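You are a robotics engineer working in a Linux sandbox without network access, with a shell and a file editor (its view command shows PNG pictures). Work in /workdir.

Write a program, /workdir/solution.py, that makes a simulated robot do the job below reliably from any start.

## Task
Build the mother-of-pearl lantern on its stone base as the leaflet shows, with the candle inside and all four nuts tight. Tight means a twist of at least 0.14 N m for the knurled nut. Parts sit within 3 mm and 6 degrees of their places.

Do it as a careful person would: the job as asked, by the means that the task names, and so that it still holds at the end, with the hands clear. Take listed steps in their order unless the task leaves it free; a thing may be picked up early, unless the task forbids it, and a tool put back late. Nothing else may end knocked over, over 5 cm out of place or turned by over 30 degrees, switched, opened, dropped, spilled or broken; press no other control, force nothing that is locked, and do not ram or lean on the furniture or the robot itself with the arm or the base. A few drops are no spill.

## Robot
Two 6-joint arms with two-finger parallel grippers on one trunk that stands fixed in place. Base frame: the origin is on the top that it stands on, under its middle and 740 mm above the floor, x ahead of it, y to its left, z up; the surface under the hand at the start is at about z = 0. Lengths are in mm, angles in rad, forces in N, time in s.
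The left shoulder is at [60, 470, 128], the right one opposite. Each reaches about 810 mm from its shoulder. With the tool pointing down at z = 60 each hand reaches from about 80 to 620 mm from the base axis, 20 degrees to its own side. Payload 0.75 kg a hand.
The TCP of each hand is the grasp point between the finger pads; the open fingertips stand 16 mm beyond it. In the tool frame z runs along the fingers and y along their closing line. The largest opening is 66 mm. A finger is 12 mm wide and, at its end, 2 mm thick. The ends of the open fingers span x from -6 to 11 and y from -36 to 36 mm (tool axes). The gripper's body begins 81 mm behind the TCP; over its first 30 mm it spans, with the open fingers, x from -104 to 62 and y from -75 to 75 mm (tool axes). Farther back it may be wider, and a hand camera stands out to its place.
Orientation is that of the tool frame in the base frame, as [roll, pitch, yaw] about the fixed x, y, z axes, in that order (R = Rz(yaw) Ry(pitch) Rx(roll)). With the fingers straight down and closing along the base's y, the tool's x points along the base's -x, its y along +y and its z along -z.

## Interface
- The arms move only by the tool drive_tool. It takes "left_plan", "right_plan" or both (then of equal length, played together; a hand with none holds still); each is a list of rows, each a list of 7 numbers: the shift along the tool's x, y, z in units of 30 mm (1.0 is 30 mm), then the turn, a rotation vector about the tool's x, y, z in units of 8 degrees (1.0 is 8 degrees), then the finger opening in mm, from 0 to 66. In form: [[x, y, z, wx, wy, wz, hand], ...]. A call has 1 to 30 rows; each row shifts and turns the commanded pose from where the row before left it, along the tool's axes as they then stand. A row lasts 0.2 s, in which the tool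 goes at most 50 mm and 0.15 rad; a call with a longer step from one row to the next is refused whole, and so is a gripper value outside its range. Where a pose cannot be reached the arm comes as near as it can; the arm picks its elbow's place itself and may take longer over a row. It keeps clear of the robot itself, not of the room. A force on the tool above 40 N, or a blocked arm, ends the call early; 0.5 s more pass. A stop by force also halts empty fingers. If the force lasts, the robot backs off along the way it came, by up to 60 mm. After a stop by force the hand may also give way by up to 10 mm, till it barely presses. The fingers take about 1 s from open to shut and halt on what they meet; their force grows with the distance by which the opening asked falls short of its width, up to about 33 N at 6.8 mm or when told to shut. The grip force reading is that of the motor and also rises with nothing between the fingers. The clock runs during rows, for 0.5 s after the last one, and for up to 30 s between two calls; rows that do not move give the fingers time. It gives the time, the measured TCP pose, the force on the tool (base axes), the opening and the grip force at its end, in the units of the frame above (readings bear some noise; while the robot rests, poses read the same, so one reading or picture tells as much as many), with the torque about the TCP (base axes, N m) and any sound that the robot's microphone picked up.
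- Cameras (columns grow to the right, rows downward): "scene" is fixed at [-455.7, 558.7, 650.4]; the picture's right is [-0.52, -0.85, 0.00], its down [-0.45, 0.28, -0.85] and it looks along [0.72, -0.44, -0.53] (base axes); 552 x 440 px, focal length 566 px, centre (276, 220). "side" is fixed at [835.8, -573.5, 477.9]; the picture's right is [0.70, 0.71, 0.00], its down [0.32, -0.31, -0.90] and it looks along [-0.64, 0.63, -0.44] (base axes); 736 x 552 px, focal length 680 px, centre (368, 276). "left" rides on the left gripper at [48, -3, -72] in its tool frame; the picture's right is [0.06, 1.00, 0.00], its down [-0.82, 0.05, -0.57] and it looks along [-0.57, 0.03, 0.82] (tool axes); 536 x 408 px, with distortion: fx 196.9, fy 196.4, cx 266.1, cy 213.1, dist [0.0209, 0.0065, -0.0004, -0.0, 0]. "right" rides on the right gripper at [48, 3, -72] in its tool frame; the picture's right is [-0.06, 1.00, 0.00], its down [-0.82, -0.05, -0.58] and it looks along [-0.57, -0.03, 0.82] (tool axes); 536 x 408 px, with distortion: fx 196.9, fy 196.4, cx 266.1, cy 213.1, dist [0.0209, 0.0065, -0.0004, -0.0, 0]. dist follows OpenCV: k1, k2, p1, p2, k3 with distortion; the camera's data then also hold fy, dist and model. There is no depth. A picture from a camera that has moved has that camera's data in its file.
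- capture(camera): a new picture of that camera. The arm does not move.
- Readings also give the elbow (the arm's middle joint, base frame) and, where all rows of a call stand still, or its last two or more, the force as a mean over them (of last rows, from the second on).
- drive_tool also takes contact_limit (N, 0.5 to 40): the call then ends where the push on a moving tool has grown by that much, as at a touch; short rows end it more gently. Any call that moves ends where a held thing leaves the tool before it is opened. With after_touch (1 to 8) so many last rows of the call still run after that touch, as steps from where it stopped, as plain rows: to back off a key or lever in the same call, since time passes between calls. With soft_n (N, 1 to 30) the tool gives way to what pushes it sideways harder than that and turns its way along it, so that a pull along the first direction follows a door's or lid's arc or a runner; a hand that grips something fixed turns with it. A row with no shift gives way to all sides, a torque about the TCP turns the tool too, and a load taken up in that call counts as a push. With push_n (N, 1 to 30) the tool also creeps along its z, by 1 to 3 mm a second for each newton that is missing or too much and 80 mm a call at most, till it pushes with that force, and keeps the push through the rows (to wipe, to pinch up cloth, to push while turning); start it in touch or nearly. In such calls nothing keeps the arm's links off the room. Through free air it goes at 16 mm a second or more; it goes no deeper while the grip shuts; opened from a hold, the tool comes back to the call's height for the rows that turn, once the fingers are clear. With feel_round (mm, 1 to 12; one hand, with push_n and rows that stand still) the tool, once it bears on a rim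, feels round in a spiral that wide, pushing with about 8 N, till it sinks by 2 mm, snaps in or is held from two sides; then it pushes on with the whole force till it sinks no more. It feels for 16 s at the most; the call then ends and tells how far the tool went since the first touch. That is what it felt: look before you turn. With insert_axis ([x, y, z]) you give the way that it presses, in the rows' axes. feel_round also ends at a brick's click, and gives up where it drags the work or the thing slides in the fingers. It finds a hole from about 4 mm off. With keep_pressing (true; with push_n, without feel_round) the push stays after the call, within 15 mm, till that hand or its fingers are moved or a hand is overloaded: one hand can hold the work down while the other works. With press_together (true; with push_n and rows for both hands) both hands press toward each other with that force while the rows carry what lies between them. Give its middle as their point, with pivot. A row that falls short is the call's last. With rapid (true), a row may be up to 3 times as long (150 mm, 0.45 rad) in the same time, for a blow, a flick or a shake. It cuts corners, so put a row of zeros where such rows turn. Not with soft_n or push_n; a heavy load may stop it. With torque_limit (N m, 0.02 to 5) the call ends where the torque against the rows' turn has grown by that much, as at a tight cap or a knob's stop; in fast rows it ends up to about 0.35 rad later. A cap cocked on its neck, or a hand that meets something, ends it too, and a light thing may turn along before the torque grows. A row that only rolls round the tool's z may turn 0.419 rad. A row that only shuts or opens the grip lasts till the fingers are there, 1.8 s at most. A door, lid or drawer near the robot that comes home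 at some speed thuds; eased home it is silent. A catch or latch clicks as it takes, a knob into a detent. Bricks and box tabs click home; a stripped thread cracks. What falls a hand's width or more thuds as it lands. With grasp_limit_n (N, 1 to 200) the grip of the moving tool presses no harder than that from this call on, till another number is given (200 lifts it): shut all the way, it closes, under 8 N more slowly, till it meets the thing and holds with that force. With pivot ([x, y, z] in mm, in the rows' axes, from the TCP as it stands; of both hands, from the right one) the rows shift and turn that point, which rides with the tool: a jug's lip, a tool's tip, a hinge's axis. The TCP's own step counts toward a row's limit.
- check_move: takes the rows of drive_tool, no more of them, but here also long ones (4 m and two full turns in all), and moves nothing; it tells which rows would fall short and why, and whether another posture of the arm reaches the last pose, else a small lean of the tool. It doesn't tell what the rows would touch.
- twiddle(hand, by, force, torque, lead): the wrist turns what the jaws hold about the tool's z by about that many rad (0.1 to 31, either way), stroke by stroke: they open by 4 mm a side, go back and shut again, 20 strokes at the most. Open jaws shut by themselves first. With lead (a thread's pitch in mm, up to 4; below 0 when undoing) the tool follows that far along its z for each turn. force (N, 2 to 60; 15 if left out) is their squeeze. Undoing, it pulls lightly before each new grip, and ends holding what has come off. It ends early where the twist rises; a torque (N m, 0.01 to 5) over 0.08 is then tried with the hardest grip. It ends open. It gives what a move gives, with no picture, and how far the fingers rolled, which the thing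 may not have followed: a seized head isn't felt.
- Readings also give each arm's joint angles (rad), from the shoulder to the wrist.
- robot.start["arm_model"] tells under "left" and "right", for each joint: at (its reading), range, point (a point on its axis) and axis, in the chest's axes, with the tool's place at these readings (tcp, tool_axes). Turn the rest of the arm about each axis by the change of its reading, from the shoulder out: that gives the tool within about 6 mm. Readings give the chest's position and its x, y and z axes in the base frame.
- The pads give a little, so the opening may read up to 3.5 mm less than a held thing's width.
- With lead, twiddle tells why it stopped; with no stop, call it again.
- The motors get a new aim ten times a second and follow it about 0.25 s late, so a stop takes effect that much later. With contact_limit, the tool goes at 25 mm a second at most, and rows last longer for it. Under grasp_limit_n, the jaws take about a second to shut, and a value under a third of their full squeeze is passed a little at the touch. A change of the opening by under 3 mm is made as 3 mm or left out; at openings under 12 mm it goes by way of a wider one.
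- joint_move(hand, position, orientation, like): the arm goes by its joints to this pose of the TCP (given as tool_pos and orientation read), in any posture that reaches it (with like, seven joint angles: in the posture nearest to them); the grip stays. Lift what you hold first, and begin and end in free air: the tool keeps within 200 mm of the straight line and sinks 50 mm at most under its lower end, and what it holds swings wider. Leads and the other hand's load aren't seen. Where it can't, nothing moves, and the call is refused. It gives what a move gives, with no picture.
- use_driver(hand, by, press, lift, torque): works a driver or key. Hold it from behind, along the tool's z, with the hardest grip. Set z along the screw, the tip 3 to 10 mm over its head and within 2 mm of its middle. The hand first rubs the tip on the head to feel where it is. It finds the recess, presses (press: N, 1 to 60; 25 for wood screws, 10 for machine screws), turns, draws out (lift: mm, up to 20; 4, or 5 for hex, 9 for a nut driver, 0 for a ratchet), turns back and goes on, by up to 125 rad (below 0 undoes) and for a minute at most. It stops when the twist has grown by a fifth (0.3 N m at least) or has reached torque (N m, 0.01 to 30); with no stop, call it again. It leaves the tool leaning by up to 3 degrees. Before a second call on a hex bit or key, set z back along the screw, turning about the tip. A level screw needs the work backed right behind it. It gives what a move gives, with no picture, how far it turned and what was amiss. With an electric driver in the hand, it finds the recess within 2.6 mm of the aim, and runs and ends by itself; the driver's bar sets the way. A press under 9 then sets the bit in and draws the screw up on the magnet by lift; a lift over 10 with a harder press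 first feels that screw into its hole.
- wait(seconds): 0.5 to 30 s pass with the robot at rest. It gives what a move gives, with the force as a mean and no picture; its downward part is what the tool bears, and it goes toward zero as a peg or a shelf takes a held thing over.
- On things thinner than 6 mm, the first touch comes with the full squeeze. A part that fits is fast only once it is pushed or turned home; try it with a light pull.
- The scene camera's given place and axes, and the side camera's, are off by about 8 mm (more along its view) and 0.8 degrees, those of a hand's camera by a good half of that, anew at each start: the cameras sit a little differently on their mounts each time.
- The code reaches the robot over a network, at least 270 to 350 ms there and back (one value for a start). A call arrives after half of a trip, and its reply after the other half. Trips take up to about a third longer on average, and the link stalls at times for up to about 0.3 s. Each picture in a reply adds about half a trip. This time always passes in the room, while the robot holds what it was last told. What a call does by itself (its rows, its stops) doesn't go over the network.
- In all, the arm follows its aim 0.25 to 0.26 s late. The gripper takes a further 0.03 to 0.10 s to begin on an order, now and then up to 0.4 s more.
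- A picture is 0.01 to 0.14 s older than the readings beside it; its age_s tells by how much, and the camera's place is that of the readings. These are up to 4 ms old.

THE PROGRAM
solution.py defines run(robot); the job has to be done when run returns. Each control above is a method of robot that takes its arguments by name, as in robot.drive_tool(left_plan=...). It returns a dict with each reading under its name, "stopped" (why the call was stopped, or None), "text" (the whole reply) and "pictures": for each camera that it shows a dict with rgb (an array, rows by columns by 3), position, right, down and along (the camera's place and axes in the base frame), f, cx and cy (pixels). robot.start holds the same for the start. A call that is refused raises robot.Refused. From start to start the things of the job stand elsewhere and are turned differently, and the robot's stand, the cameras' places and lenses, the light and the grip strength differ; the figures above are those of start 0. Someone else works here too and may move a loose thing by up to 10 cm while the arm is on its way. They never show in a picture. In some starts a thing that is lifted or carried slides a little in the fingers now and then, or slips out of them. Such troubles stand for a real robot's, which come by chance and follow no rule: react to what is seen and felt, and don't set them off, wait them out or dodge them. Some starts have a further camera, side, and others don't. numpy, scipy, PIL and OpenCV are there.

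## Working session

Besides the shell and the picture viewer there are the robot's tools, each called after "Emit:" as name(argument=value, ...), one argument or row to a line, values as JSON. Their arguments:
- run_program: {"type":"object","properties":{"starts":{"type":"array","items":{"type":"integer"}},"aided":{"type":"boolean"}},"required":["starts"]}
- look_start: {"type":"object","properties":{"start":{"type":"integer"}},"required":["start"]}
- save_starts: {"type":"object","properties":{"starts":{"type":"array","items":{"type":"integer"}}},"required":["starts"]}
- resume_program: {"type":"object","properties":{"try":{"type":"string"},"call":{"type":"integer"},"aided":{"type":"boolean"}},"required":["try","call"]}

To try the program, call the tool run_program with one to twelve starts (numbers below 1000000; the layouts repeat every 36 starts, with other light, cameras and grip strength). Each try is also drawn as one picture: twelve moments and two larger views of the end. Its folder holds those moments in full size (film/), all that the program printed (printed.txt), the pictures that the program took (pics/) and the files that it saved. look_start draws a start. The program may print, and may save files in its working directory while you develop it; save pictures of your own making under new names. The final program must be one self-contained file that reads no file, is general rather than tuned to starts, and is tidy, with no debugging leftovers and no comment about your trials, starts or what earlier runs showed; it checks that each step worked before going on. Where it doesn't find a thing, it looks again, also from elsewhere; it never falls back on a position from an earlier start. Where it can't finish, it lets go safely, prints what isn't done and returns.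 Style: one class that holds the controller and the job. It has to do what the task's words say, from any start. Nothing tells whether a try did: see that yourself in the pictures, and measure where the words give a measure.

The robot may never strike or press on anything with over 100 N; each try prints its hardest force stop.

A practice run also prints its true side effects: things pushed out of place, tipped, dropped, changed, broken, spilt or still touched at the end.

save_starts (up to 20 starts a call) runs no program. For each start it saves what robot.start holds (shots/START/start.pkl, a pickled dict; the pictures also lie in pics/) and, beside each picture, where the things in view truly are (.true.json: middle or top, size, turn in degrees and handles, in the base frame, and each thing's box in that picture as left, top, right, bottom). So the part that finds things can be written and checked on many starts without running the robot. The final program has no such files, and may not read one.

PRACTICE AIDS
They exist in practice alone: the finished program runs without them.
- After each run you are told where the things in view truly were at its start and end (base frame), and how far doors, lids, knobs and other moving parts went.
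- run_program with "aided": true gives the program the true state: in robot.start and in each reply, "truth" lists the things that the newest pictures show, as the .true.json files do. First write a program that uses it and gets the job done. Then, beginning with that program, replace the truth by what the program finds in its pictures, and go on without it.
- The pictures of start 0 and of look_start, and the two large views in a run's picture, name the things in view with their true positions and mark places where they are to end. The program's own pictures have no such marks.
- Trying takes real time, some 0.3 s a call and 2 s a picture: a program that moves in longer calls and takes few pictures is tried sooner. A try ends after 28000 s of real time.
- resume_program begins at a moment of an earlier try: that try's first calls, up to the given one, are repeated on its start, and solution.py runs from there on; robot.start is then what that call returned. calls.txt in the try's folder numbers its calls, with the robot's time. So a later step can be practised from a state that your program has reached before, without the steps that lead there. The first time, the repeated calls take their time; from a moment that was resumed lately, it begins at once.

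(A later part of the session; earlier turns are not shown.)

Emit:
run_program(
  starts=[214,202,205,181,183,187,194,192,198,182,186,215],
)

```text
start 214: the program ran to its end; ended at 2371 s after 1124 calls; force stops 0; side effects: none; picture: runs/028_start214/film.png
truly, at the start (base frame, mm): candle cup middle [298.0, 160.0, 10.0], turned 172.0 degrees; pillar candle middle [544.0, 232.0, 20.0], turned 22.0 degrees; corner post middle [141.0, 156.0, 64.0], turned -75.0 degrees; corner post middle [155.0, 104.0, 64.0], turned -75.0 degrees; corner post middle [169.0, 52.0, 64.0], turned -75.0 degrees; corner post middle [182.0, -1.0, 64.0], turned -75.0 degrees; carved panel middle [413.0, 166.0, 25.0], turned 5.0 degrees; carved panel middle [417.0, 120.0, 25.0], turned 5.0 degrees; carved panel middle [422.0, 74.0, 25.0], turned 5.0 degrees; carved panel middle [426.0, 29.0, 25.0], turned 5.0 degrees; shell pane middle [432.0, -262.0, 34.0], turned -6.0 degrees; shell pane middle [427.0, -308.0, 34.0], turned -6.0 degrees; shell pane middle [423.0, -354.0, 34.0], turned -6.0 degrees; shell pane middle [418.0, -400.0, 34.0], turned -6.0 degrees; top frame middle [377.0, -566.0, 19.0], turned -99.0 degrees; copper cowl middle [174.0, 319.0, 26.0], turned -135.0 degrees
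truly, at the end (base frame, mm): candle cup middle [327.0, -111.0, 40.0], turned -165.0 degrees; corner post middle [373.0, -68.0, 83.0], turned 175.0 degrees; corner post middle [369.0, -156.0, 83.0], turned 176.0 degrees; corner post middle [282.0, -152.0, 83.0], turned 178.0 degrees; corner post middle [286.0, -64.0, 83.0], turned 177.0 degrees; carved panel middle [330.0, -66.0, 56.0], turned 177.0 degrees; carved panel middle [326.0, -154.0, 56.0], turned 177.0 degrees; carved panel middle [284.0, -107.0, 56.0], turned -93.0 degrees; carved panel middle [371.0, -113.0, 56.0], turned -93.0 degrees; shell pane middle [330.0, -66.0, 105.0], turned -3.0 degrees; shell pane middle [325.0, -153.0, 105.0], turned -3.0 degrees; shell pane middle [372.0, -112.0, 105.0], turned 88.0 degrees; shell pane middle [284.0, -108.0, 105.0], turned 87.0 degrees; top frame middle [327.0, -110.0, 140.0], turned -3.0 degrees; copper cowl middle [328.0, -109.0, 162.0], turned 143.0 degrees; knurled nut middle [285.0, -64.0, 155.0], turned 169.0 degrees
9 4.5 | 0.0 0.3 -0.3) share 0.67 (-0.0 -0.1 0.1 | -0.0 -0.0 0.0)
1095   to -1.5: (0.3 -1.0 -0.3 | -0.2 0.1 -0.1) share 0.68 (-0.0 -0.1 0.1 | -0.0 -0.1 -0.0)
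1098 left (0.2 -1.2 0.0 | 0.0 0.0 0.0) share 0.72
1098 TAKE cowl 1 right tilt 0 [ 99. -60.   0.] seat None q [ 1.47  0.31  1.77  0.02  1.05 -0.13] cost 0.0 drop 0
1105 confirm 0.693797168201988 0.693797168201988
1107 take miss [-1.4 -0.5 -1.6] [-0.2 -0.1  0.1] share 0.60
1108 gripped 16.5 of 18.4 33.2
1110 held (1.1 0.0 0.5 | 0.2 0.4 -0.1) share 0.61
1110 LEAVE cowl 1 right tilt 0 [ 326. -111.  138.] seat 0 q [ 0.92  0.31  1.3   0.02  1.52 -0.1 ] cost 0.0 drop 0
1115   to 12.4: (0.4 -0.3 13.4 | 0.1 0.0 -0.0) share 0.52 (-0.0 0.0 0.0 | 0.0 0.1 0.1)
1117   to 2.4: (0.5 -0.4 3.5 | 0.1 -0.0 0.1) share 0.51 (0.2 0.0 -0.0 | 0.1 -0.0 0.2)
1119   to -2.0: (0.4 -0.0 -0.1 | 0.1 0.3 0.2) share 0.41 (0.4 0.0 -0.1 | 0.1 -0.4 0.2)
1122 left (0.1 0.1 -0.0 | 0.3 0.2 -0.1) share 0.50
The lantern is built and its nuts are tight.
calls 1124 cpu 132

start 202: the program ran to its end; ended at 2319 s after 1148 calls; force stops 1, the hardest at 40 N; side effects: none; picture: runs/028_start202/film.png
truly, at the start (base frame, mm): candle cup middle [144.0, 249.0, 10.0], turned 139.0 degrees; pillar candle middle [184.0, 68.0, 20.0], turned 36.0 degrees; corner post middle [256.0, 295.0, 64.0], turned -87.0 degrees; corner post middle [259.0, 241.0, 64.0], turned -87.0 degrees; corner post middle [262.0, 187.0, 64.0], turned -87.0 degrees; corner post middle [265.0, 134.0, 64.0], turned -87.0 degrees; carved panel middle [368.0, 282.0, 25.0], turned 0.0 degrees; carved panel middle [369.0, 236.0, 25.0], turned 0.0 degrees; carved panel middle [369.0, 190.0, 25.0], turned 0.0 degrees; carved panel middle [369.0, 144.0, 25.0], turned 0.0 degrees; shell pane middle [353.0, -175.0, 34.0], turned -3.0 degrees; shell pane middle [350.0, -221.0, 34.0], turned -3.0 degrees; shell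 pane middle [348.0, -267.0, 34.0], turned -3.0 degrees; shell pane middle [345.0, -313.0, 34.0], turned -3.0 degrees; top frame middle [260.0, -490.0, 19.0], turned -85.0 degrees; copper cowl middle [605.0, 222.0, 26.0], turned 86.0 degrees
truly, at the end (base frame, mm): pillar candle middle [332.0, -56.0, 54.0], turned 44.0 degrees; corner post middle [285.0, -93.0, 83.0], turned 84.0 degrees; corner post middle [372.0, -103.0, 83.0], turned 173.0 degrees; corner post middle [381.0, -15.0, 83.0], turned -97.0 degrees; corner post middle [293.0, -6.0, 83.0], turned -94.0 degrees; carved panel middle [338.0, -11.0, 56.0], turned 174.0 degrees; carved panel middle [289.0, -50.0, 56.0], turned -96.0 degrees; carved panel middle [329.0, -98.0, 56.0], turned 174.0 degrees; carved panel middle [377.0, -59.0, 56.0], turned -96.0 degrees; shell pane middle [338.0, -10.0, 105.0], turned -6.0 degrees; shell pane middle [328.0, -98.0, 105.0], turned -6.0 degrees; shell pane middle [376.0, -58.0, 105.0], turned 84.0 degrees; shell pane middle [290.0, -50.0, 105.0], turned 84.0 degrees; top frame middle [333.0, -54.0, 140.0], turned -6.0 degrees; copper cowl middle [333.0, -55.0, 162.0], turned 49.0 degrees; knurled nut middle [284.0, -94.0, 155.0], turned -2.0 degrees
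t 0.274 base (332.9 -56.3 0.0 | 0.0 0.0 -6.4)
1118 TAKE cowl 1 left tilt 24 [608. 217.   0.] seat None q [-0.41  0.67  1.22 -0.05  0.85  0.14] cost 0.0 drop 0
1124 confirm 0.6846619116209023 0.6846619116209023
1126 take miss [-2.9 -0.6 -0.8] [ 0.1 -0.3  0.4] share 0.62
1128 take miss [ 0.3 -0.5  1. ] [0.1 0.  0. ] share 0.58
1129 gripped 16.7 of 18.4 24.5
1131 held (0.8 -0.0 -1.5 | -0.0 -2.6 -0.0) share 0.55
1131 LEAVE cowl 1 left tilt 21 [333. -56. 138.] seat 0 q [-1.08  0.6   0.89 -0.02  1.31  0.08] cost 0.0 drop 0
1136   to 12.4: (-0.9 -1.7 11.4 | -0.2 0.6 -0.2) share 0.51 (0.2 0.0 -0.1 | -0.0 -0.5 -0.0)
1138   to 12.4: (0.4 0.8 12.5 | 0.3 -0.2 -0.0) share 0.51 (0.0 0.0 -0.0 | -0.1 -0.1 -0.1)
1140   to 2.4: (0.0 -0.3 3.8 | 0.0 -0.2 0.1) share 0.51 (-0.0 0.0 -0.0 | -0.0 0.1 -0.0)
1142   to -2.0: (0.8 -0.2 -0.1 | 0.0 -0.2 0.1) share 0.50 (0.0 -0.0 0.0 | 0.0 -0.1 -0.0)
1145 left (1.0 -0.2 -0.1 | -0.1 0.1 -0.1) share 0.59
The lantern is built and its nuts are tight.
calls 1148 cpu 128

start 205: the program ran to its end; ended at 2004 s after 988 calls; force stops 0; side effects: none; picture: runs/028_start205/film.png
truly, at the start (base frame, mm): candle cup middle [321.0, 352.0, 10.0], turned -12.0 degrees; pillar candle middle [188.0, 208.0, 20.0], turned 2.0 degrees; corner post middle [99.0, 107.0, 64.0], turned -60.0 degrees; corner post middle [126.0, 60.0, 64.0], turned -60.0 degrees; corner post middle [153.0, 13.0, 64.0], turned -60.0 degrees; corner post middle [181.0, -33.0, 64.0], turned -60.0 degrees; carved panel middle [287.0, 160.0, 25.0], turned 10.0 degrees; carved panel middle [295.0, 114.0, 25.0], turned 10.0 degrees; carved panel middle [304.0, 69.0, 25.0], turned 10.0 degrees; carved panel middle [312.0, 24.0, 25.0], turned 10.0 degrees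; shell pane middle [358.0, -247.0, 34.0], turned 13.0 degrees; shell pane middle [368.0, -292.0, 34.0], turned 13.0 degrees; shell pane middle [378.0, -336.0, 34.0], turned 13.0 degrees; shell pane middle [388.0, -381.0, 34.0], turned 13.0 degrees; top frame middle [282.0, -528.0, 19.0], turned -62.0 degrees; copper cowl middle [160.0, 344.0, 26.0], turned 96.0 degrees
truly, at the end (base frame, mm): candle cup middle [328.0, -107.0, 40.0], turned -61.0 degrees; pillar candle middle [328.0, -108.0, 54.0], turned -31.0 degrees; corner post middle [370.0, -155.0, 83.0], turned 174.0 degrees; corner post middle [282.0, -148.0, 83.0], turned 176.0 degrees; corner post middle [288.0, -61.0, 83.0], turned -94.0 degrees; corner post middle [376.0, -67.0, 83.0], turned -3.0 degrees; carved panel middle [326.0, -151.0, 56.0], turned -4.0 degrees; carved panel middle [285.0, -104.0, 56.0], turned -93.0 degrees; carved panel middle [332.0, -64.0, 56.0], turned -4.0 degrees; carved panel middle [373.0, -110.0, 56.0], turned 86.0 degrees; shell pane middle [331.0, -64.0, 105.0], turned -4.0 degrees; shell pane middle [326.0, -151.0, 105.0], turned -4.0 degrees; shell pane middle [373.0, -111.0, 105.0], turned 86.0 degrees; shell pane middle [285.0, -104.0, 105.0], turned 86.0 degrees; top frame middle [329.0, -108.0, 140.0], turned -4.0 degrees; copper cowl middle [330.0, -108.0, 162.0], turned 17.0 degrees
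)
 959 left (-1.2 -0.4 0.0 | 0.0 0.0 0.0) share 0.67
 959 TAKE cowl 1 right tilt 0 [ 60. -79.   0.] seat None q [ 1.57  0.26  1.85 -0.04  1.08  0.02] cost 0.0 drop 0
 965 confirm 0.7293897474009305 0.7293897474009305
 967 take miss [-0.5  0.8  2.4] [0.  0.1 0.1] share 0.65
 969 take miss [ 1.  -0.7 -0. ] [0.  0.2 0.1] share 0.65
 970 gripped 16.6 of 18.4 22.0
 972 held (-1.3 -0.1 -0.2 | -0.2 -0.5 0.0) share 0.68
 972 LEAVE cowl 1 right tilt -0 [ 335. -104.  138.] seat 0 q [ 0.93  0.35  1.23 -0.05  1.62 -0.04] cost 0.0 drop 0
 977   to 12.4: (1.2 -0.8 13.9 | 0.2 0.2 0.1) share 0.60 (0.1 0.0 0.0 | 0.0 -0.1 -0.0)
 979   to 12.4: (0.3 -1.0 10.8 | -0.1 -0.1 0.0) share 0.62 (0.0 0.0 -0.0 | -0.0 -0.0 0.0)
 981   to 2.4: (0.6 -0.7 0.1 | -0.1 0.1 -0.0) share 0.58 (-0.1 0.0 -0.2 | -0.0 -0.0 -0.0)
 983   to -2.0: (0.7 -0.7 0.0 | 0.1 0.6 -0.0) share 0.55 (0.2 0.0 -0.0 | 0.2 -0.8 0.0)
 986 left (0.4 -0.1 0.4 | 0.0 0.2 -0.0) share 0.59
The lantern is built and its nuts are tight.
calls 988 cpu 111

start 181: the program ran to its end; ended at 2263 s after 1075 calls; force stops 0; side effects: none; picture: runs/028_start181/film.png
truly, at the start (base frame, mm): candle cup middle [185.0, 268.0, 10.0], turned -63.0 degrees; pillar candle middle [153.0, 101.0, 20.0], turned -179.0 degrees; corner post middle [282.0, 200.0, 64.0], turned -95.0 degrees; corner post middle [277.0, 147.0, 64.0], turned -95.0 degrees; corner post middle [273.0, 93.0, 64.0], turned -95.0 degrees; corner post middle [268.0, 39.0, 64.0], turned -95.0 degrees; carved panel middle [392.0, 196.0, 25.0], turned 3.0 degrees; carved panel middle [394.0, 150.0, 25.0], turned 3.0 degrees; carved panel middle [397.0, 104.0, 25.0], turned 3.0 degrees; carved panel middle [399.0, 58.0, 25.0], turned 3.0 degrees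; shell pane middle [381.0, -228.0, 34.0], turned 7.0 degrees; shell pane middle [386.0, -274.0, 34.0], turned 7.0 degrees; shell pane middle [392.0, -320.0, 34.0], turned 7.0 degrees; shell pane middle [397.0, -365.0, 34.0], turned 7.0 degrees; top frame middle [419.0, -531.0, 19.0], turned -96.0 degrees; copper cowl middle [444.0, 361.0, 26.0], turned -27.0 degrees
truly, at the end (base frame, mm): pillar candle middle [325.0, -109.0, 54.0], turned -90.0 degrees; corner post middle [371.0, -66.0, 83.0], turned -92.0 degrees; corner post middle [283.0, -63.0, 83.0], turned -92.0 degrees; corner post middle [280.0, -151.0, 83.0], turned 178.0 degrees; corner post middle [368.0, -154.0, 83.0], turned 178.0 degrees; carved panel middle [369.0, -109.0, 56.0], turned -92.0 degrees; carved panel middle [328.0, -64.0, 56.0], turned -1.0 degrees; carved panel middle [324.0, -152.0, 56.0], turned 178.0 degrees; carved panel middle [282.0, -107.0, 56.0], turned -92.0 degrees; shell pane middle [328.0, -65.0, 105.0], turned -1.0 degrees; shell pane middle [325.0, -153.0, 105.0], turned -2.0 degrees; shell pane middle [370.0, -109.0, 105.0], turned 88.0 degrees; shell pane middle [281.0, -107.0, 105.0], turned 88.0 degrees; top frame middle [326.0, -109.0, 140.0], turned -2.0 degrees; copper cowl middle [325.0, -109.0, 162.0], turned -104.0 degrees; knurled nut middle [280.0, -151.0, 155.0], turned 107.0 degrees
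.8 | -0.1 -0.1 0.1) share 0.71 (-0.1 0.1 0.1 | 0.0 -0.3 0.0)
1048 left (0.9 0.4 0.0 | 0.0 0.0 -0.0) share 0.80
1048 TAKE cowl 1 right tilt 0 [141.  79.   0.] seat None q [1.42 0.81 0.9  0.01 1.43 0.08] cost 0.0 drop 0
1054 confirm 0.698407602764963 0.698407602764963
1056 take miss [ 0.4 -1.3  1.2] [ 0.2 -0.   0.1] share 0.58
1057 gripped 16.7 of 18.4 33.1
1059 held (-0.9 -0.2 -2.4 | -0.4 0.8 -0.1) share 0.63
1059 LEAVE cowl 1 right tilt 1 [ 327. -109.  138.] seat 0 q [ 0.93  0.3   1.32 -0.    1.51 -0.12] cost 0.0 drop 0
1064   to 12.4: (-1.2 0.5 10.6 | 0.1 0.5 -0.0) share 0.57 (0.2 0.0 0.0 | 0.1 -0.3 -0.0)
1066   to 12.4: (0.6 -0.0 13.1 | 0.0 -0.3 0.3) share 0.54 (-0.2 0.0 0.0 | -0.0 0.3 -0.0)
1068   to 2.4: (-0.7 -0.8 3.6 | -0.1 0.2 -0.1) share 0.53 (0.1 0.0 0.1 | -0.0 -0.1 -0.0)
1070   to -2.0: (-0.0 -0.2 0.7 | -0.1 -0.0 -0.2) share 0.46 (0.1 0.1 0.0 | -0.0 -0.1 -0.1)
1073 left (-0.5 0.4 -0.4 | -0.0 0.3 0.4) share 0.42
The lantern is built and its nuts are tight.
calls 1075 cpu 117

start 183: the program ran to its end; ended at 2086 s after 1048 calls; force stops 0; side effects: none; picture: runs/028_start183/film.png
truly, at the start (base frame, mm): candle cup middle [48.0, 279.0, 10.0], turned 143.0 degrees; pillar candle middle [99.0, 151.0, 20.0], turned -115.0 degrees; corner post middle [256.0, 265.0, 64.0], turned -86.0 degrees; corner post middle [259.0, 211.0, 64.0], turned -86.0 degrees; corner post middle [263.0, 157.0, 64.0], turned -86.0 degrees; corner post middle [267.0, 103.0, 64.0], turned -86.0 degrees; carved panel middle [377.0, 165.0, 25.0], turned 4.0 degrees; carved panel middle [380.0, 119.0, 25.0], turned 4.0 degrees; carved panel middle [384.0, 73.0, 25.0], turned 4.0 degrees; carved panel middle [387.0, 27.0, 25.0], turned 4.0 degrees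; shell pane middle [380.0, -276.0, 34.0], turned 6.0 degrees; shell pane middle [385.0, -322.0, 34.0], turned 6.0 degrees; shell pane middle [390.0, -367.0, 34.0], turned 6.0 degrees; shell pane middle [395.0, -413.0, 34.0], turned 6.0 degrees; top frame middle [337.0, -540.0, 19.0], turned -95.0 degrees; copper cowl middle [502.0, 362.0, 26.0], turned -140.0 degrees
truly, at the end (base frame, mm): candle cup middle [322.0, -106.0, 40.0], turned 170.0 degrees; pillar candle middle [322.0, -107.0, 54.0], turned -87.0 degrees; corner post middle [369.0, -63.0, 83.0], turned -92.0 degrees; corner post middle [278.0, -148.0, 83.0], turned 179.0 degrees; corner post middle [280.0, -60.0, 83.0], turned -92.0 degrees; corner post middle [365.0, -151.0, 83.0], turned 176.0 degrees; carved panel middle [322.0, -150.0, 56.0], turned 178.0 degrees; carved panel middle [326.0, -61.0, 56.0], turned -2.0 degrees; carved panel middle [279.0, -104.0, 56.0], turned -92.0 degrees; carved panel middle [367.0, -106.0, 56.0], turned 88.0 degrees; shell pane middle [325.0, -61.0, 105.0], turned -2.0 degrees; shell pane middle [322.0, -149.0, 105.0], turned -2.0 degrees; shell pane middle [368.0, -107.0, 105.0], turned 88.0 degrees; shell pane middle [280.0, -104.0, 105.0], turned 88.0 degrees; top frame middle [323.0, -106.0, 140.0], turned -2.0 degrees; copper cowl middle [324.0, -106.0, 162.0], turned 128.0 degrees
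-0.1)
1019 left (-0.3 -0.2 0.0 | 0.0 0.0 0.0) share 0.66
1019 TAKE cowl 1 right tilt 0 [160.  20.   0.] seat None q [ 1.36  0.59  1.3   0.02  1.27 -0.01] cost 0.0 drop 0
1025 confirm 0.7267045693006681 0.7267045693006681
1027 take miss [ 1.5 -0.8  2.2] [-0.1  0.3 -0.2] share 0.60
1029 take miss [ 0.4 -0.7  0.4] [-0.1 -0.  -0.2] share 0.62
1030 gripped 16.7 of 18.4 33.3
1032 held (0.1 -0.0 0.6 | -0.0 0.6 0.0) share 0.70
1032 LEAVE cowl 1 right tilt 1 [ 326. -105.  138.] seat 0 q [0.93 0.32 1.28 0.01 1.56 0.11] cost 0.0 drop 0
1037   to 12.4: (0.9 -1.1 12.5 | 0.2 -0.0 0.1) share 0.60 (-0.0 0.0 0.1 | 0.0 0.1 0.0)
1039   to 12.4: (0.0 -0.6 11.9 | 0.2 -0.5 0.3) share 0.58 (-0.3 -0.0 0.6 | 0.0 0.5 0.1)
1041   to 2.4: (-0.1 -0.6 0.7 | 0.1 0.1 0.3) share 0.55 (0.2 -0.0 0.0 | -0.1 -0.0 0.1)
1043   to -2.0: (0.2 -0.5 -0.4 | 0.0 0.2 0.3) share 0.54 (0.2 -0.0 0.0 | -0.2 -0.3 0.1)
1046 left (-0.1 -0.5 -0.1 | -0.1 0.2 -0.1) share 0.55
The lantern is built and its nuts are tight.
calls 1048 cpu 110

start 187: the program ran to its end; ended at 2330 s after 1132 calls; force stops 0; side effects: none; picture: runs/028_start187/film.png
truly, at the start (base frame, mm): candle cup middle [184.0, 255.0, 10.0], turned -113.0 degrees; pillar candle middle [139.0, 342.0, 20.0], turned 43.0 degrees; corner post middle [174.0, 164.0, 64.0], turned -111.0 degrees; corner post middle [155.0, 114.0, 64.0], turned -111.0 degrees; corner post middle [136.0, 63.0, 64.0], turned -111.0 degrees; corner post middle [117.0, 13.0, 64.0], turned -111.0 degrees; carved panel middle [306.0, 243.0, 25.0], turned 5.0 degrees; carved panel middle [310.0, 198.0, 25.0], turned 5.0 degrees; carved panel middle [314.0, 152.0, 25.0], turned 5.0 degrees; carved panel middle [318.0, 106.0, 25.0], turned 5.0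 degrees; shell pane middle [354.0, -229.0, 34.0], turned 1.0 degrees; shell pane middle [355.0, -275.0, 34.0], turned 1.0 degrees; shell pane middle [356.0, -321.0, 34.0], turned 1.0 degrees; shell pane middle [357.0, -367.0, 34.0], turned 1.0 degrees; top frame middle [355.0, -550.0, 19.0], turned -69.0 degrees; copper cowl middle [514.0, 214.0, 26.0], turned -155.0 degrees
truly, at the end (base frame, mm): candle cup middle [328.0, -105.0, 40.0], turned -104.0 degrees; pillar candle middle [327.0, -105.0, 54.0], turned 40.0 degrees; corner post middle [373.0, -62.0, 83.0], turned 179.0 degrees; corner post middle [283.0, -147.0, 83.0], turned 180.0 degrees; corner post middle [371.0, -150.0, 83.0], turned 177.0 degrees; corner post middle [285.0, -60.0, 83.0], turned 178.0 degrees; carved panel middle [328.0, -149.0, 56.0], turned 178.0 degrees; carved panel middle [372.0, -106.0, 56.0], turned -92.0 degrees; carved panel middle [330.0, -61.0, 56.0], turned -1.0 degrees; carved panel middle [284.0, -103.0, 56.0], turned -92.0 degrees; shell pane middle [329.0, -61.0, 105.0], turned -1.0 degrees; shell pane middle [327.0, -148.0, 105.0], turned -2.0 degrees; shell pane middle [372.0, -106.0, 105.0], turned 88.0 degrees; shell pane middle [284.0, -104.0, 105.0], turned 88.0 degrees; top frame middle [329.0, -105.0, 140.0], turned -2.0 degrees; copper cowl middle [329.0, -104.0, 162.0], turned 128.0 degrees
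.1 3.4 | 0.0 -0.0 -0.2) share 0.68 (-0.1 -0.0 0.2 | -0.1 0.0 -0.1)
1104   to -1.5: (-0.0 0.5 -0.5 | 0.0 -0.0 0.2) share 0.66 (-0.1 -0.1 0.1 | -0.1 0.1 -0.1)
1107 left (-0.2 0.3 0.0 | 0.0 0.0 0.0) share 0.73
1107 TAKE cowl 1 right tilt 0 [180. -80.   0.] seat None q [1.26 0.31 1.78 0.02 1.06 0.01] cost 0.0 drop 0
1113 confirm 0.6843775054273395 0.6843775054273395
1115 take miss [-0.1  0.5 -0.3] [-0.1  0.  -0.4] share 0.60
1116 gripped 16.5 of 18.4 26.4
1118 held (-0.1 0.0 0.0 | 0.2 0.1 -0.0) share 0.66
1118 LEAVE cowl 1 right tilt 0 [ 329. -105.  138.] seat 0 q [ 0.93  0.33  1.26  0.02  1.55 -0.04] cost 0.0 drop 0
1123   to 12.4: (0.2 -1.0 11.0 | 0.1 0.1 0.1) share 0.60 (-0.1 -0.0 0.1 | -0.1 0.1 -0.0)
1125   to 2.4: (0.0 0.7 1.3 | 0.1 0.2 0.3) share 0.59 (0.1 -0.0 -0.0 | -0.0 -0.0 0.0)
1127   to -2.0: (0.1 0.6 -0.3 | 0.0 0.4 0.3) share 0.52 (0.3 0.0 -0.0 | -0.1 -0.8 -0.0)
1130 left (0.1 0.6 -0.5 | 0.1 0.0 -0.1) share 0.51
The lantern is built and its nuts are tight.
calls 1132 cpu 129

start 194: the program ran to its end; ended at 2541 s after 1216 calls; force stops 0; side effects: none; picture: runs/028_start194/film.png
truly, at the start (base frame, mm): candle cup middle [299.0, 341.0, 10.0], turned -5.0 degrees; pillar candle middle [408.0, 36.0, 20.0], turned -4.0 degrees; corner post middle [180.0, 182.0, 64.0], turned -106.0 degrees; corner post middle [165.0, 130.0, 64.0], turned -106.0 degrees; corner post middle [150.0, 78.0, 64.0], turned -106.0 degrees; corner post middle [135.0, 27.0, 64.0], turned -106.0 degrees; carved panel middle [293.0, 170.0, 25.0], turned 6.0 degrees; carved panel middle [298.0, 125.0, 25.0], turned 6.0 degrees; carved panel middle [303.0, 79.0, 25.0], turned 6.0 degrees; carved panel middle [309.0, 33.0, 25.0], turned 6.0 degrees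; shell pane middle [376.0, -219.0, 34.0], turned 5.0 degrees; shell pane middle [380.0, -265.0, 34.0], turned 5.0 degrees; shell pane middle [383.0, -311.0, 34.0], turned 5.0 degrees; shell pane middle [387.0, -356.0, 34.0], turned 5.0 degrees; top frame middle [317.0, -528.0, 19.0], turned -68.0 degrees; copper cowl middle [451.0, 250.0, 26.0], turned -166.0 degrees
truly, at the end (base frame, mm): candle cup middle [321.0, -115.0, 40.0], turned -37.0 degrees; pillar candle middle [320.0, -116.0, 54.0], turned -21.0 degrees; corner post middle [367.0, -74.0, 83.0], turned -93.0 degrees; corner post middle [279.0, -69.0, 83.0], turned 177.0 degrees; corner post middle [362.0, -161.0, 83.0], turned 177.0 degrees; corner post middle [275.0, -156.0, 83.0], turned 177.0 degrees; carved panel middle [318.0, -159.0, 56.0], turned 177.0 degrees; carved panel middle [323.0, -71.0, 56.0], turned -3.0 degrees; carved panel middle [364.0, -117.0, 56.0], turned 87.0 degrees; carved panel middle [277.0, -112.0, 56.0], turned 87.0 degrees; shell pane middle [323.0, -71.0, 105.0], turned 176.0 degrees; shell pane middle [318.0, -159.0, 105.0], turned -3.0 degrees; shell pane middle [364.0, -117.0, 105.0], turned 86.0 degrees; shell pane middle [277.0, -113.0, 105.0], turned 87.0 degrees; top frame middle [321.0, -114.0, 140.0], turned -3.0 degrees; copper cowl middle [320.0, -114.0, 162.0], turned 134.0 degrees
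.5 | 0.0 -0.0 -0.2) share 0.68 (-0.1 0.0 0.0 | -0.0 0.0 -0.0)
1188   to -1.5: (-0.3 -0.2 -1.1 | 0.0 0.1 -0.2) share 0.68 (-0.0 0.0 0.0 | -0.0 -0.0 -0.1)
1191 left (0.5 -1.1 0.0 | 0.0 0.0 0.0) share 0.72
1191 TAKE cowl 1 right tilt 0 [139. -81.   0.] seat None q [ 1.37  0.28  1.82 -0.02  1.06  0.02] cost 0.0 drop 0
1197 confirm 0.7010473849082753 0.7010473849082753
1199 take miss [-0.4  0.7 -0.1] [ 0.   0.1 -0. ] share 0.65
1200 gripped 16.6 of 18.4 33.3
1202 held (0.3 -0.1 0.0 | -0.1 0.5 -0.0) share 0.68
1202 LEAVE cowl 1 right tilt 1 [ 323. -112.  138.] seat 0 q [ 0.93  0.3   1.32 -0.02  1.55 -0.11] cost 0.0 drop 0
1207   to 12.4: (-0.1 0.1 14.5 | 0.0 -0.2 -0.3) share 0.57 (-0.0 -0.0 0.0 | -0.0 0.1 0.0)
1209   to 2.4: (0.2 0.9 1.6 | 0.2 0.3 0.4) share 0.52 (0.5 0.0 -0.1 | 0.1 -0.4 0.2)
1211   to -2.0: (-0.2 0.8 -0.3 | 0.2 0.7 0.4) share 0.44 (0.2 0.0 0.1 | 0.1 -0.9 0.2)
1214 left (-0.1 0.8 -0.4 | 0.3 0.2 0.1) share 0.55
The lantern is built and its nuts are tight.
calls 1216 cpu 125

start 192: the program ran to its end; ended at 2000 s after 988 calls; force stops 0; side effects: none; picture: runs/028_start192/film.png
truly, at the start (base frame, mm): candle cup middle [327.0, 513.0, 10.0], turned -45.0 degrees; pillar candle middle [326.0, 613.0, 20.0], turned 119.0 degrees; corner post middle [241.0, 389.0, 64.0], turned -109.0 degrees; corner post middle [224.0, 338.0, 64.0], turned -109.0 degrees; corner post middle [206.0, 287.0, 64.0], turned -109.0 degrees; corner post middle [189.0, 236.0, 64.0], turned -109.0 degrees; carved panel middle [340.0, 404.0, 25.0], turned 1.0 degrees; carved panel middle [340.0, 358.0, 25.0], turned 1.0 degrees; carved panel middle [341.0, 312.0, 25.0], turned 1.0 degrees; carved panel middle [342.0, 266.0, 25.0], turned 1.0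 degrees; shell pane middle [374.0, -34.0, 34.0], turned -7.0 degrees; shell pane middle [369.0, -79.0, 34.0], turned -7.0 degrees; shell pane middle [363.0, -125.0, 34.0], turned -7.0 degrees; shell pane middle [358.0, -171.0, 34.0], turned -7.0 degrees; top frame middle [210.0, -288.0, 19.0], turned -77.0 degrees; copper cowl middle [566.0, 521.0, 26.0], turned 82.0 degrees
truly, at the end (base frame, mm): candle cup middle [323.0, 104.0, 40.0], turned -149.0 degrees; pillar candle middle [323.0, 104.0, 54.0], turned -1.0 degrees; corner post middle [367.0, 148.0, 83.0], turned -89.0 degrees; corner post middle [279.0, 146.0, 83.0], turned -90.0 degrees; corner post middle [280.0, 59.0, 83.0], turned -89.0 degrees; corner post middle [368.0, 59.0, 83.0], turned -90.0 degrees; carved panel middle [324.0, 147.0, 56.0], turned 1.0 degrees; carved panel middle [279.0, 103.0, 56.0], turned -89.0 degrees; carved panel middle [368.0, 104.0, 56.0], turned -89.0 degrees; carved panel middle [325.0, 59.0, 56.0], turned 0.0 degrees; shell pane middle [280.0, 102.0, 105.0], turned -89.0 degrees; shell pane middle [324.0, 147.0, 105.0], turned 1.0 degrees; shell pane middle [325.0, 59.0, 105.0], turned 1.0 degrees; shell pane middle [368.0, 104.0, 105.0], turned 91.0 degrees; top frame middle [323.0, 103.0, 140.0], turned 91.0 degrees; copper cowl middle [323.0, 102.0, 162.0], turned 22.0 degrees
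ist 0.27 
 961   roll -2.38 -> -2.395 20.7 [1.1, -0.6, 1.0] twist 0.26 
 963   roll -2.70 -> -2.695 35.6 [-5.2, 9.1, -5.4] twist -0.02 
 964   tight at 1.2, twist 0.253 base (318.7 105.2 0.0 | 0.0 0.0 1.0)
 965 TAKE cowl 1 left tilt 0 [559. 522.   0.] seat None q [ 0.11  0.6   1.29 -0.03  1.23  0.12] cost 0.0 drop 0
 968 confirm 0.7905051013562678 0.7905051013562678
 970 take miss [ 0.1 -0.6  0.6] [-0.   0.3  0.2] share 0.68
 971 gripped 16.8 of 18.4 26.1
 973 held (-0.7 0.1 -1.3 | 0.3 -0.2 0.0) share 0.69
 973 LEAVE cowl 1 left tilt -0 [318. 105. 138.] seat 0 q [-0.95  0.31  1.3  -0.03  1.51  0.09] cost 0.0 drop 0
 979   to 12.4: (0.2 -0.1 11.0 | 0.0 0.3 0.2) share 0.63 (0.1 0.0 -0.2 | 0.0 -0.1 0.0)
 981   to 2.4: (0.1 -0.3 2.3 | 0.1 0.3 0.1) share 0.62 (0.1 0.0 -0.1 | 0.1 -0.1 0.1)
 983   to -2.0: (0.5 -0.3 -0.2 | 0.1 -0.1 0.1) share 0.59 (0.2 0.0 -0.2 | 0.1 0.0 0.1)
 986 left (0.5 -0.4 -0.4 | -0.1 -0.0 -0.1) share 0.61
The lantern is built and its nuts are tight.
calls 988 cpu 123

start 198: the program ran to its end; ended at 1507 s after 889 calls; force stops 0; side effects: none; picture: runs/028_start198/film.png
truly, at the start (base frame, mm): candle cup middle [491.0, 417.0, 10.0], turned 124.0 degrees; pillar candle middle [157.0, 227.0, 20.0], turned -122.0 degrees; corner post middle [258.0, 462.0, 64.0], turned -81.0 degrees; corner post middle [267.0, 409.0, 64.0], turned -81.0 degrees; corner post middle [276.0, 356.0, 64.0], turned -81.0 degrees; corner post middle [285.0, 303.0, 64.0], turned -81.0 degrees; carved panel middle [380.0, 404.0, 25.0], turned 0.0 degrees; carved panel middle [380.0, 358.0, 25.0], turned 0.0 degrees; carved panel middle [380.0, 312.0, 25.0], turned 0.0 degrees; carved panel middle [380.0, 266.0, 25.0], turned 0.0 degrees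; shell pane middle [387.0, -16.0, 34.0], turned 0.0 degrees; shell pane middle [387.0, -62.0, 34.0], turned 0.0 degrees; shell pane middle [387.0, -108.0, 34.0], turned 0.0 degrees; shell pane middle [388.0, -154.0, 34.0], turned 0.0 degrees; top frame middle [243.0, -347.0, 19.0], turned -71.0 degrees; copper cowl middle [379.0, 516.0, 26.0], turned 30.0 degrees
truly, at the end (base frame, mm): candle cup middle [331.0, 100.0, 40.0], turned 48.0 degrees; pillar candle middle [330.0, 100.0, 54.0], turned -137.0 degrees; corner post middle [374.0, 144.0, 83.0], turned -89.0 degrees; corner post middle [286.0, 144.0, 83.0], turned -89.0 degrees; corner post middle [375.0, 56.0, 83.0], turned -180.0 degrees; corner post middle [286.0, 56.0, 83.0], turned 0.0 degrees; carved panel middle [329.0, 144.0, 56.0], turned 0.0 degrees; carved panel middle [286.0, 100.0, 56.0], turned -90.0 degrees; carved panel middle [374.0, 100.0, 56.0], turned -90.0 degrees; carved panel middle [331.0, 56.0, 56.0], turned 0.0 degrees; shell pane middle [286.0, 100.0, 105.0], turned -90.0 degrees; shell pane middle [330.0, 56.0, 105.0], turned 0.0 degrees; shell pane middle [508.0, -187.0, 29.0], turned -18.0 degrees; shell pane middle [388.0, -153.0, 34.0], turned 0.0 degrees; top frame middle [243.0, -347.0, 19.0], turned -71.0 degrees; copper cowl middle [379.0, 516.0, 26.0], turned 30.0 degrees
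.1) share 0.63 (0.0 0.0 0.0 | -0.0 0.0 -0.0)
 865   to 21.0: (-0.2 0.1 19.2 | 0.4 -0.1 -0.3) share 0.64 (0.0 0.0 0.0 | -0.0 0.0 -0.0)
 867   to 18.0: (-0.5 -0.5 17.6 | -0.1 0.1 -0.1) share 0.64 (-0.0 -0.0 0.0 | -0.0 -0.0 -0.0)
 869   to 8.0: (2.5 1.7 15.4 | 0.5 -0.7 -0.0) share 0.63 (0.0 -0.0 0.0 | -0.0 0.0 -0.0)
 871   wiggle 8.0: (2.5 1.7 15.4 | 0.4 -0.7 -0.1) share 0.62 (0.0 0.0 -0.0 | -0.0 0.0 0.0)
 873   to 21.0: (-0.9 -0.7 20.9 | 0.0 0.1 0.0) share 0.66 (0.0 -0.0 -0.0 | -0.0 0.0 0.0)
 875   to 18.0: (0.0 0.0 17.4 | -0.1 -0.0 0.1) share 0.62 (-0.0 -0.0 0.0 | -0.0 -0.0 -0.0)
 877   to 8.0: (2.1 1.4 15.3 | 0.5 -0.7 0.0) share 0.65 (-0.0 -0.0 0.0 | -0.0 0.0 0.0)
 879   wiggle 8.0: (3.2 2.9 15.4 | 0.6 -0.7 -0.0) share 0.58 (0.0 -0.0 0.0 | -0.0 0.0 0.0)
 881   to 21.0: (1.7 0.7 19.8 | 0.0 -0.2 -0.5) share 0.64 (0.0 -0.0 0.0 | -0.0 0.0 0.0)
 881 TROUBLE the pane does not go in
Setback: the pane does not go in.
Not in place: pane, pane, frame, nut, nut, nut, nut, cowl.
calls 889 cpu 85

start 182: the program ran to its end; ended at 2088 s after 1012 calls; force stops 0; side effects: none; picture: runs/028_start182/film.png
truly, at the start (base frame, mm): candle cup middle [133.0, 236.0, 10.0], turned -132.0 degrees; pillar candle middle [393.0, 59.0, 20.0], turned -98.0 degrees; corner post middle [227.0, 242.0, 64.0], turned -89.0 degrees; corner post middle [228.0, 188.0, 64.0], turned -89.0 degrees; corner post middle [230.0, 134.0, 64.0], turned -89.0 degrees; corner post middle [231.0, 80.0, 64.0], turned -89.0 degrees; carved panel middle [323.0, 268.0, 25.0], turned 14.0 degrees; carved panel middle [334.0, 224.0, 25.0], turned 14.0 degrees; carved panel middle [345.0, 179.0, 25.0], turned 14.0 degrees; carved panel middle [356.0, 134.0, 25.0], turned 14.0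 degrees; shell pane middle [296.0, -218.0, 34.0], turned 12.0 degrees; shell pane middle [306.0, -263.0, 34.0], turned 12.0 degrees; shell pane middle [315.0, -308.0, 34.0], turned 12.0 degrees; shell pane middle [324.0, -353.0, 34.0], turned 12.0 degrees; top frame middle [303.0, -510.0, 19.0], turned -66.0 degrees; copper cowl middle [370.0, 389.0, 26.0], turned -59.0 degrees
truly, at the end (base frame, mm): candle cup middle [274.0, -56.0, 40.0], turned -132.0 degrees; pillar candle middle [274.0, -56.0, 54.0], turned -51.0 degrees; corner post middle [233.0, -101.0, 83.0], turned -177.0 degrees; corner post middle [317.0, -10.0, 83.0], turned -88.0 degrees; corner post middle [229.0, -14.0, 83.0], turned -87.0 degrees; corner post middle [321.0, -98.0, 83.0], turned 180.0 degrees; carved panel middle [273.0, -12.0, 56.0], turned 3.0 degrees; carved panel middle [231.0, -58.0, 56.0], turned 92.0 degrees; carved panel middle [319.0, -54.0, 56.0], turned 93.0 degrees; carved panel middle [277.0, -99.0, 56.0], turned 3.0 degrees; shell pane middle [274.0, -12.0, 105.0], turned 3.0 degrees; shell pane middle [276.0, -100.0, 105.0], turned 2.0 degrees; shell pane middle [319.0, -54.0, 105.0], turned 93.0 degrees; shell pane middle [231.0, -57.0, 105.0], turned 92.0 degrees; top frame middle [276.0, -56.0, 140.0], turned 2.0 degrees; copper cowl middle [276.0, -57.0, 162.0], turned -117.0 degrees
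3 
 981   roll -2.20 -> -2.210 20.5 [-5.6, -8.8, -9.6] twist 0.28 
 983   roll -2.70 -> -2.695 35.6 [-9.5, -14.2, -8.9] twist -0.05 
 984   tight at 0.9, twist 0.259 base (277.3 -57.9 0.0 | 0.0 0.0 2.4)
 985 TAKE cowl 1 left tilt 12 [372. 387.   0.] seat None q [-0.27 -0.04  2.29  0.03  0.7   0.  ] cost 0.0 drop 0
 991 confirm 0.7045189342261136 0.7045189342261136
 993 take miss [-1.1 -0.8 -0.8] [ 0.2 -0.   0.2] share 0.66
 994 gripped 16.8 of 18.4 33.0
 996 held (0.4 -0.1 0.3 | -0.2 0.6 0.1) share 0.62
 996 LEAVE cowl 1 left tilt 13 [278. -59. 138.] seat 0 q [-1.18  0.67  0.73  0.    1.55  0.09] cost 0.4 drop 0
1002   to 12.4: (0.6 0.1 11.0 | 0.1 0.3 0.3) share 0.58 (-0.1 -0.0 -0.0 | 0.1 -0.2 0.0)
1004   to 2.4: (1.0 -0.5 1.8 | 0.1 0.1 -0.1) share 0.61 (0.0 -0.0 -0.1 | 0.1 -0.1 0.0)
1006   to -2.0: (1.4 -0.5 0.1 | 0.0 -0.2 -0.1) share 0.59 (0.0 -0.0 -0.0 | 0.1 0.1 0.0)
1009 left (1.2 -0.5 0.1 | -0.2 0.1 -0.1) share 0.57
The lantern is built and its nuts are tight.
calls 1012 cpu 104

start 186: the program ran to its end; ended at 2269 s after 1093 calls; force stops 0; side effects: none; picture: runs/028_start186/film.png
truly, at the start (base frame, mm): candle cup middle [376.0, 374.0, 10.0], turned 36.0 degrees; pillar candle middle [47.0, 103.0, 20.0], turned 22.0 degrees; corner post middle [218.0, 240.0, 64.0], turned -84.0 degrees; corner post middle [224.0, 186.0, 64.0], turned -84.0 degrees; corner post middle [230.0, 132.0, 64.0], turned -84.0 degrees; corner post middle [236.0, 79.0, 64.0], turned -84.0 degrees; carved panel middle [344.0, 244.0, 25.0], turned -4.0 degrees; carved panel middle [341.0, 198.0, 25.0], turned -4.0 degrees; carved panel middle [338.0, 152.0, 25.0], turned -4.0 degrees; carved panel middle [335.0, 106.0, 25.0], turned -4.0 degrees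; shell pane middle [278.0, -215.0, 34.0], turned 18.0 degrees; shell pane middle [292.0, -259.0, 34.0], turned 18.0 degrees; shell pane middle [306.0, -303.0, 34.0], turned 18.0 degrees; shell pane middle [320.0, -347.0, 34.0], turned 18.0 degrees; top frame middle [334.0, -463.0, 19.0], turned -89.0 degrees; copper cowl middle [212.0, 381.0, 26.0], turned -89.0 degrees
truly, at the end (base frame, mm): pillar candle middle [276.0, -59.0, 54.0], turned 96.0 degrees; corner post middle [321.0, -105.0, 83.0], turned 179.0 degrees; corner post middle [323.0, -16.0, 83.0], turned -91.0 degrees; corner post middle [233.0, -103.0, 83.0], turned -90.0 degrees; corner post middle [234.0, -15.0, 83.0], turned -92.0 degrees; carved panel middle [279.0, -16.0, 56.0], turned -1.0 degrees; carved panel middle [234.0, -59.0, 56.0], turned 89.0 degrees; carved panel middle [277.0, -104.0, 56.0], turned -1.0 degrees; carved panel middle [322.0, -61.0, 56.0], turned 89.0 degrees; shell pane middle [279.0, -16.0, 105.0], turned -1.0 degrees; shell pane middle [277.0, -104.0, 105.0], turned -1.0 degrees; shell pane middle [321.0, -60.0, 105.0], turned 89.0 degrees; shell pane middle [233.0, -60.0, 105.0], turned 89.0 degrees; top frame middle [278.0, -59.0, 140.0], turned -1.0 degrees; copper cowl middle [278.0, -58.0, 162.0], turned -29.0 degrees; knurled nut middle [233.0, -103.0, 155.0], turned 59.0 degrees
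  roll -2.10 -> -2.124 20.5 [-12.4, -23.9, -7.2] twist 0.31 
1065   roll -2.70 -> -2.691 36.2 [-1.3, -0.6, -0.4] twist -0.03 
1066   tight at 0.4, twist 0.258 base (278.3 -60.9 0.0 | 0.0 0.0 -1.2)
1067 TAKE cowl 1 left tilt 12 [215. 382.   0.] seat None q [-0.27 -0.37  2.62 -0.25  0.97  1.95] cost 0.6 drop 0
1073 confirm 0.7739276723088849 0.7739276723088849
1075 take miss [-0.4  0.2 -1.2] [-0.   0.3  0.5] share 0.65
1076 gripped 16.6 of 18.4 33.4
1078 held (0.1 -0.1 0.7 | -0.0 0.1 -0.0) share 0.68
1078 LEAVE cowl 1 left tilt 12 [278. -60. 138.] seat 0 q [-1.18  0.67  0.7   0.02  1.56 -0.13] cost 0.6 drop 0
1083   to 12.4: (-0.3 0.9 10.1 | 0.1 0.1 0.1) share 0.57 (-0.0 -0.0 0.1 | -0.0 -0.1 0.0)
1085   to 2.4: (-0.4 0.3 1.3 | -0.1 0.2 0.2) share 0.58 (-0.0 -0.1 0.1 | -0.1 0.0 0.1)
1087   to -2.0: (-0.2 0.1 -0.1 | -0.1 -0.2 0.2) share 0.60 (-0.1 -0.1 0.0 | -0.1 0.2 0.1)
1090 left (-0.3 -0.0 -0.3 | -0.1 -0.1 0.0) share 0.66
The lantern is built and its nuts are tight.
calls 1093 cpu 119

start 215: the program ran to its end; ended at 2237 s after 1104 calls; force stops 0; side effects: none; picture: runs/028_start215/film.png
truly, at the start (base frame, mm): candle cup middle [213.0, 31.0, 10.0], turned -177.0 degrees; pillar candle middle [480.0, 247.0, 20.0], turned 105.0 degrees; corner post middle [278.0, 321.0, 64.0], turned -87.0 degrees; corner post middle [281.0, 267.0, 64.0], turned -87.0 degrees; corner post middle [284.0, 213.0, 64.0], turned -87.0 degrees; corner post middle [287.0, 159.0, 64.0], turned -87.0 degrees; carved panel middle [396.0, 293.0, 25.0], turned -1.0 degrees; carved panel middle [395.0, 247.0, 25.0], turned -1.0 degrees; carved panel middle [394.0, 201.0, 25.0], turned -1.0 degrees; carved panel middle [393.0, 155.0, 25.0], turned -1.0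 degrees; shell pane middle [367.0, -215.0, 34.0], turned 10.0 degrees; shell pane middle [375.0, -260.0, 34.0], turned 10.0 degrees; shell pane middle [382.0, -306.0, 34.0], turned 10.0 degrees; shell pane middle [390.0, -351.0, 34.0], turned 10.0 degrees; top frame middle [325.0, -478.0, 19.0], turned -105.0 degrees; copper cowl middle [70.0, 133.0, 26.0], turned 176.0 degrees
truly, at the end (base frame, mm): candle cup middle [328.0, -64.0, 40.0], turned 160.0 degrees; pillar candle middle [328.0, -65.0, 54.0], turned 38.0 degrees; corner post middle [278.0, -101.0, 83.0], turned 83.0 degrees; corner post middle [366.0, -112.0, 83.0], turned 172.0 degrees; corner post middle [377.0, -25.0, 83.0], turned -98.0 degrees; corner post middle [290.0, -13.0, 83.0], turned -97.0 degrees; carved panel middle [334.0, -19.0, 56.0], turned 172.0 degrees; carved panel middle [284.0, -57.0, 56.0], turned -98.0 degrees; carved panel middle [323.0, -107.0, 56.0], turned 173.0 degrees; carved panel middle [371.0, -69.0, 56.0], turned 82.0 degrees; shell pane middle [333.0, -19.0, 105.0], turned -8.0 degrees; shell pane middle [322.0, -106.0, 105.0], turned -8.0 degrees; shell pane middle [372.0, -69.0, 105.0], turned 83.0 degrees; shell pane middle [284.0, -57.0, 105.0], turned 82.0 degrees; top frame middle [328.0, -63.0, 140.0], turned -9.0 degrees; copper cowl middle [329.0, -63.0, 162.0], turned 152.0 degrees
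  roll 1.30 -> 1.278 20.7 [-9.3, -13.3, -2.1] twist 0.35 
1080   roll -2.70 -> -2.693 35.7 [-9.9, -15.2, -7.5] twist -0.03 
1081   tight at 0.9, twist 0.290 base (321.6 -62.1 0.0 | 0.0 0.0 -7.8)
1082 TAKE cowl 1 right tilt 12 [ 62. 134.   0.] seat None q [ 1.6   0.85  0.85 -0.08  1.21  0.03] cost 0.0 drop 0
1085 confirm 0.5374951149740079 0.5374951149740079
1087 take miss [-0.8  0.   1.4] [-0.1  0.2 -0.1] share 0.50
1088 gripped 16.9 of 18.4 28.1
1090 held (-0.6 0.2 -3.2 | -0.0 0.1 0.0) share 0.47
1090 LEAVE cowl 1 right tilt 12 [322. -63. 138.] seat 0 q [ 1.01  0.29  1.34 -0.04  1.27 -0.16] cost 0.0 drop 0
1095   to 12.4: (0.7 -0.6 11.2 | 0.1 0.1 -0.2) share 0.43 (-0.1 0.0 0.0 | -0.0 0.1 0.0)
1097   to 2.4: (0.9 -0.8 1.2 | -0.0 -0.0 -0.2) share 0.51 (0.1 0.0 -0.0 | -0.0 0.1 -0.0)
1099   to -2.0: (0.8 -0.8 0.1 | -0.1 -0.5 -0.2) share 0.51 (0.2 0.1 -0.2 | -0.0 -0.0 -0.1)
1102 left (0.5 -0.7 -0.3 | 0.1 -0.0 0.0) share 0.61
The lantern is built and its nuts are tight.
calls 1104 cpu 122
```

```bash
cd /workdir; cat lg.sh; ls; ls tries 2>/dev/null | tail -15; grep -v " ok moves" tmp/fuzzC.txt | tail -20; wc -l tmp/fuzzC.txt; ps aux | grep python | head
```

```text
#!/bin/bash
# lg.sh run from to [width]
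grep -v "^Setback" runs/$1/printed.txt | awk -v a=$2 -v b=$3 '$1+0>=a && $1+0<=b' | grep -v "roll -2.70" | cut -c1-${4:-125}
boot.py
boot2.py
boot3.py
carve.py
core.py
dev.py
exp.py
geo0.py
kin0.py
kin1.py
lab.py
lg.sh
lib0.py
mk.py
mkres.py
mv.py
ov.py
pics
runs
shots
show.py
solution.py
src
start0
sub.py
tmp
util.py
vis0.py
43 tmp/fuzzC.txt
agent    13358  0.0  0.0   4320  2652 ?        S    04:30   0:00 grep python
```

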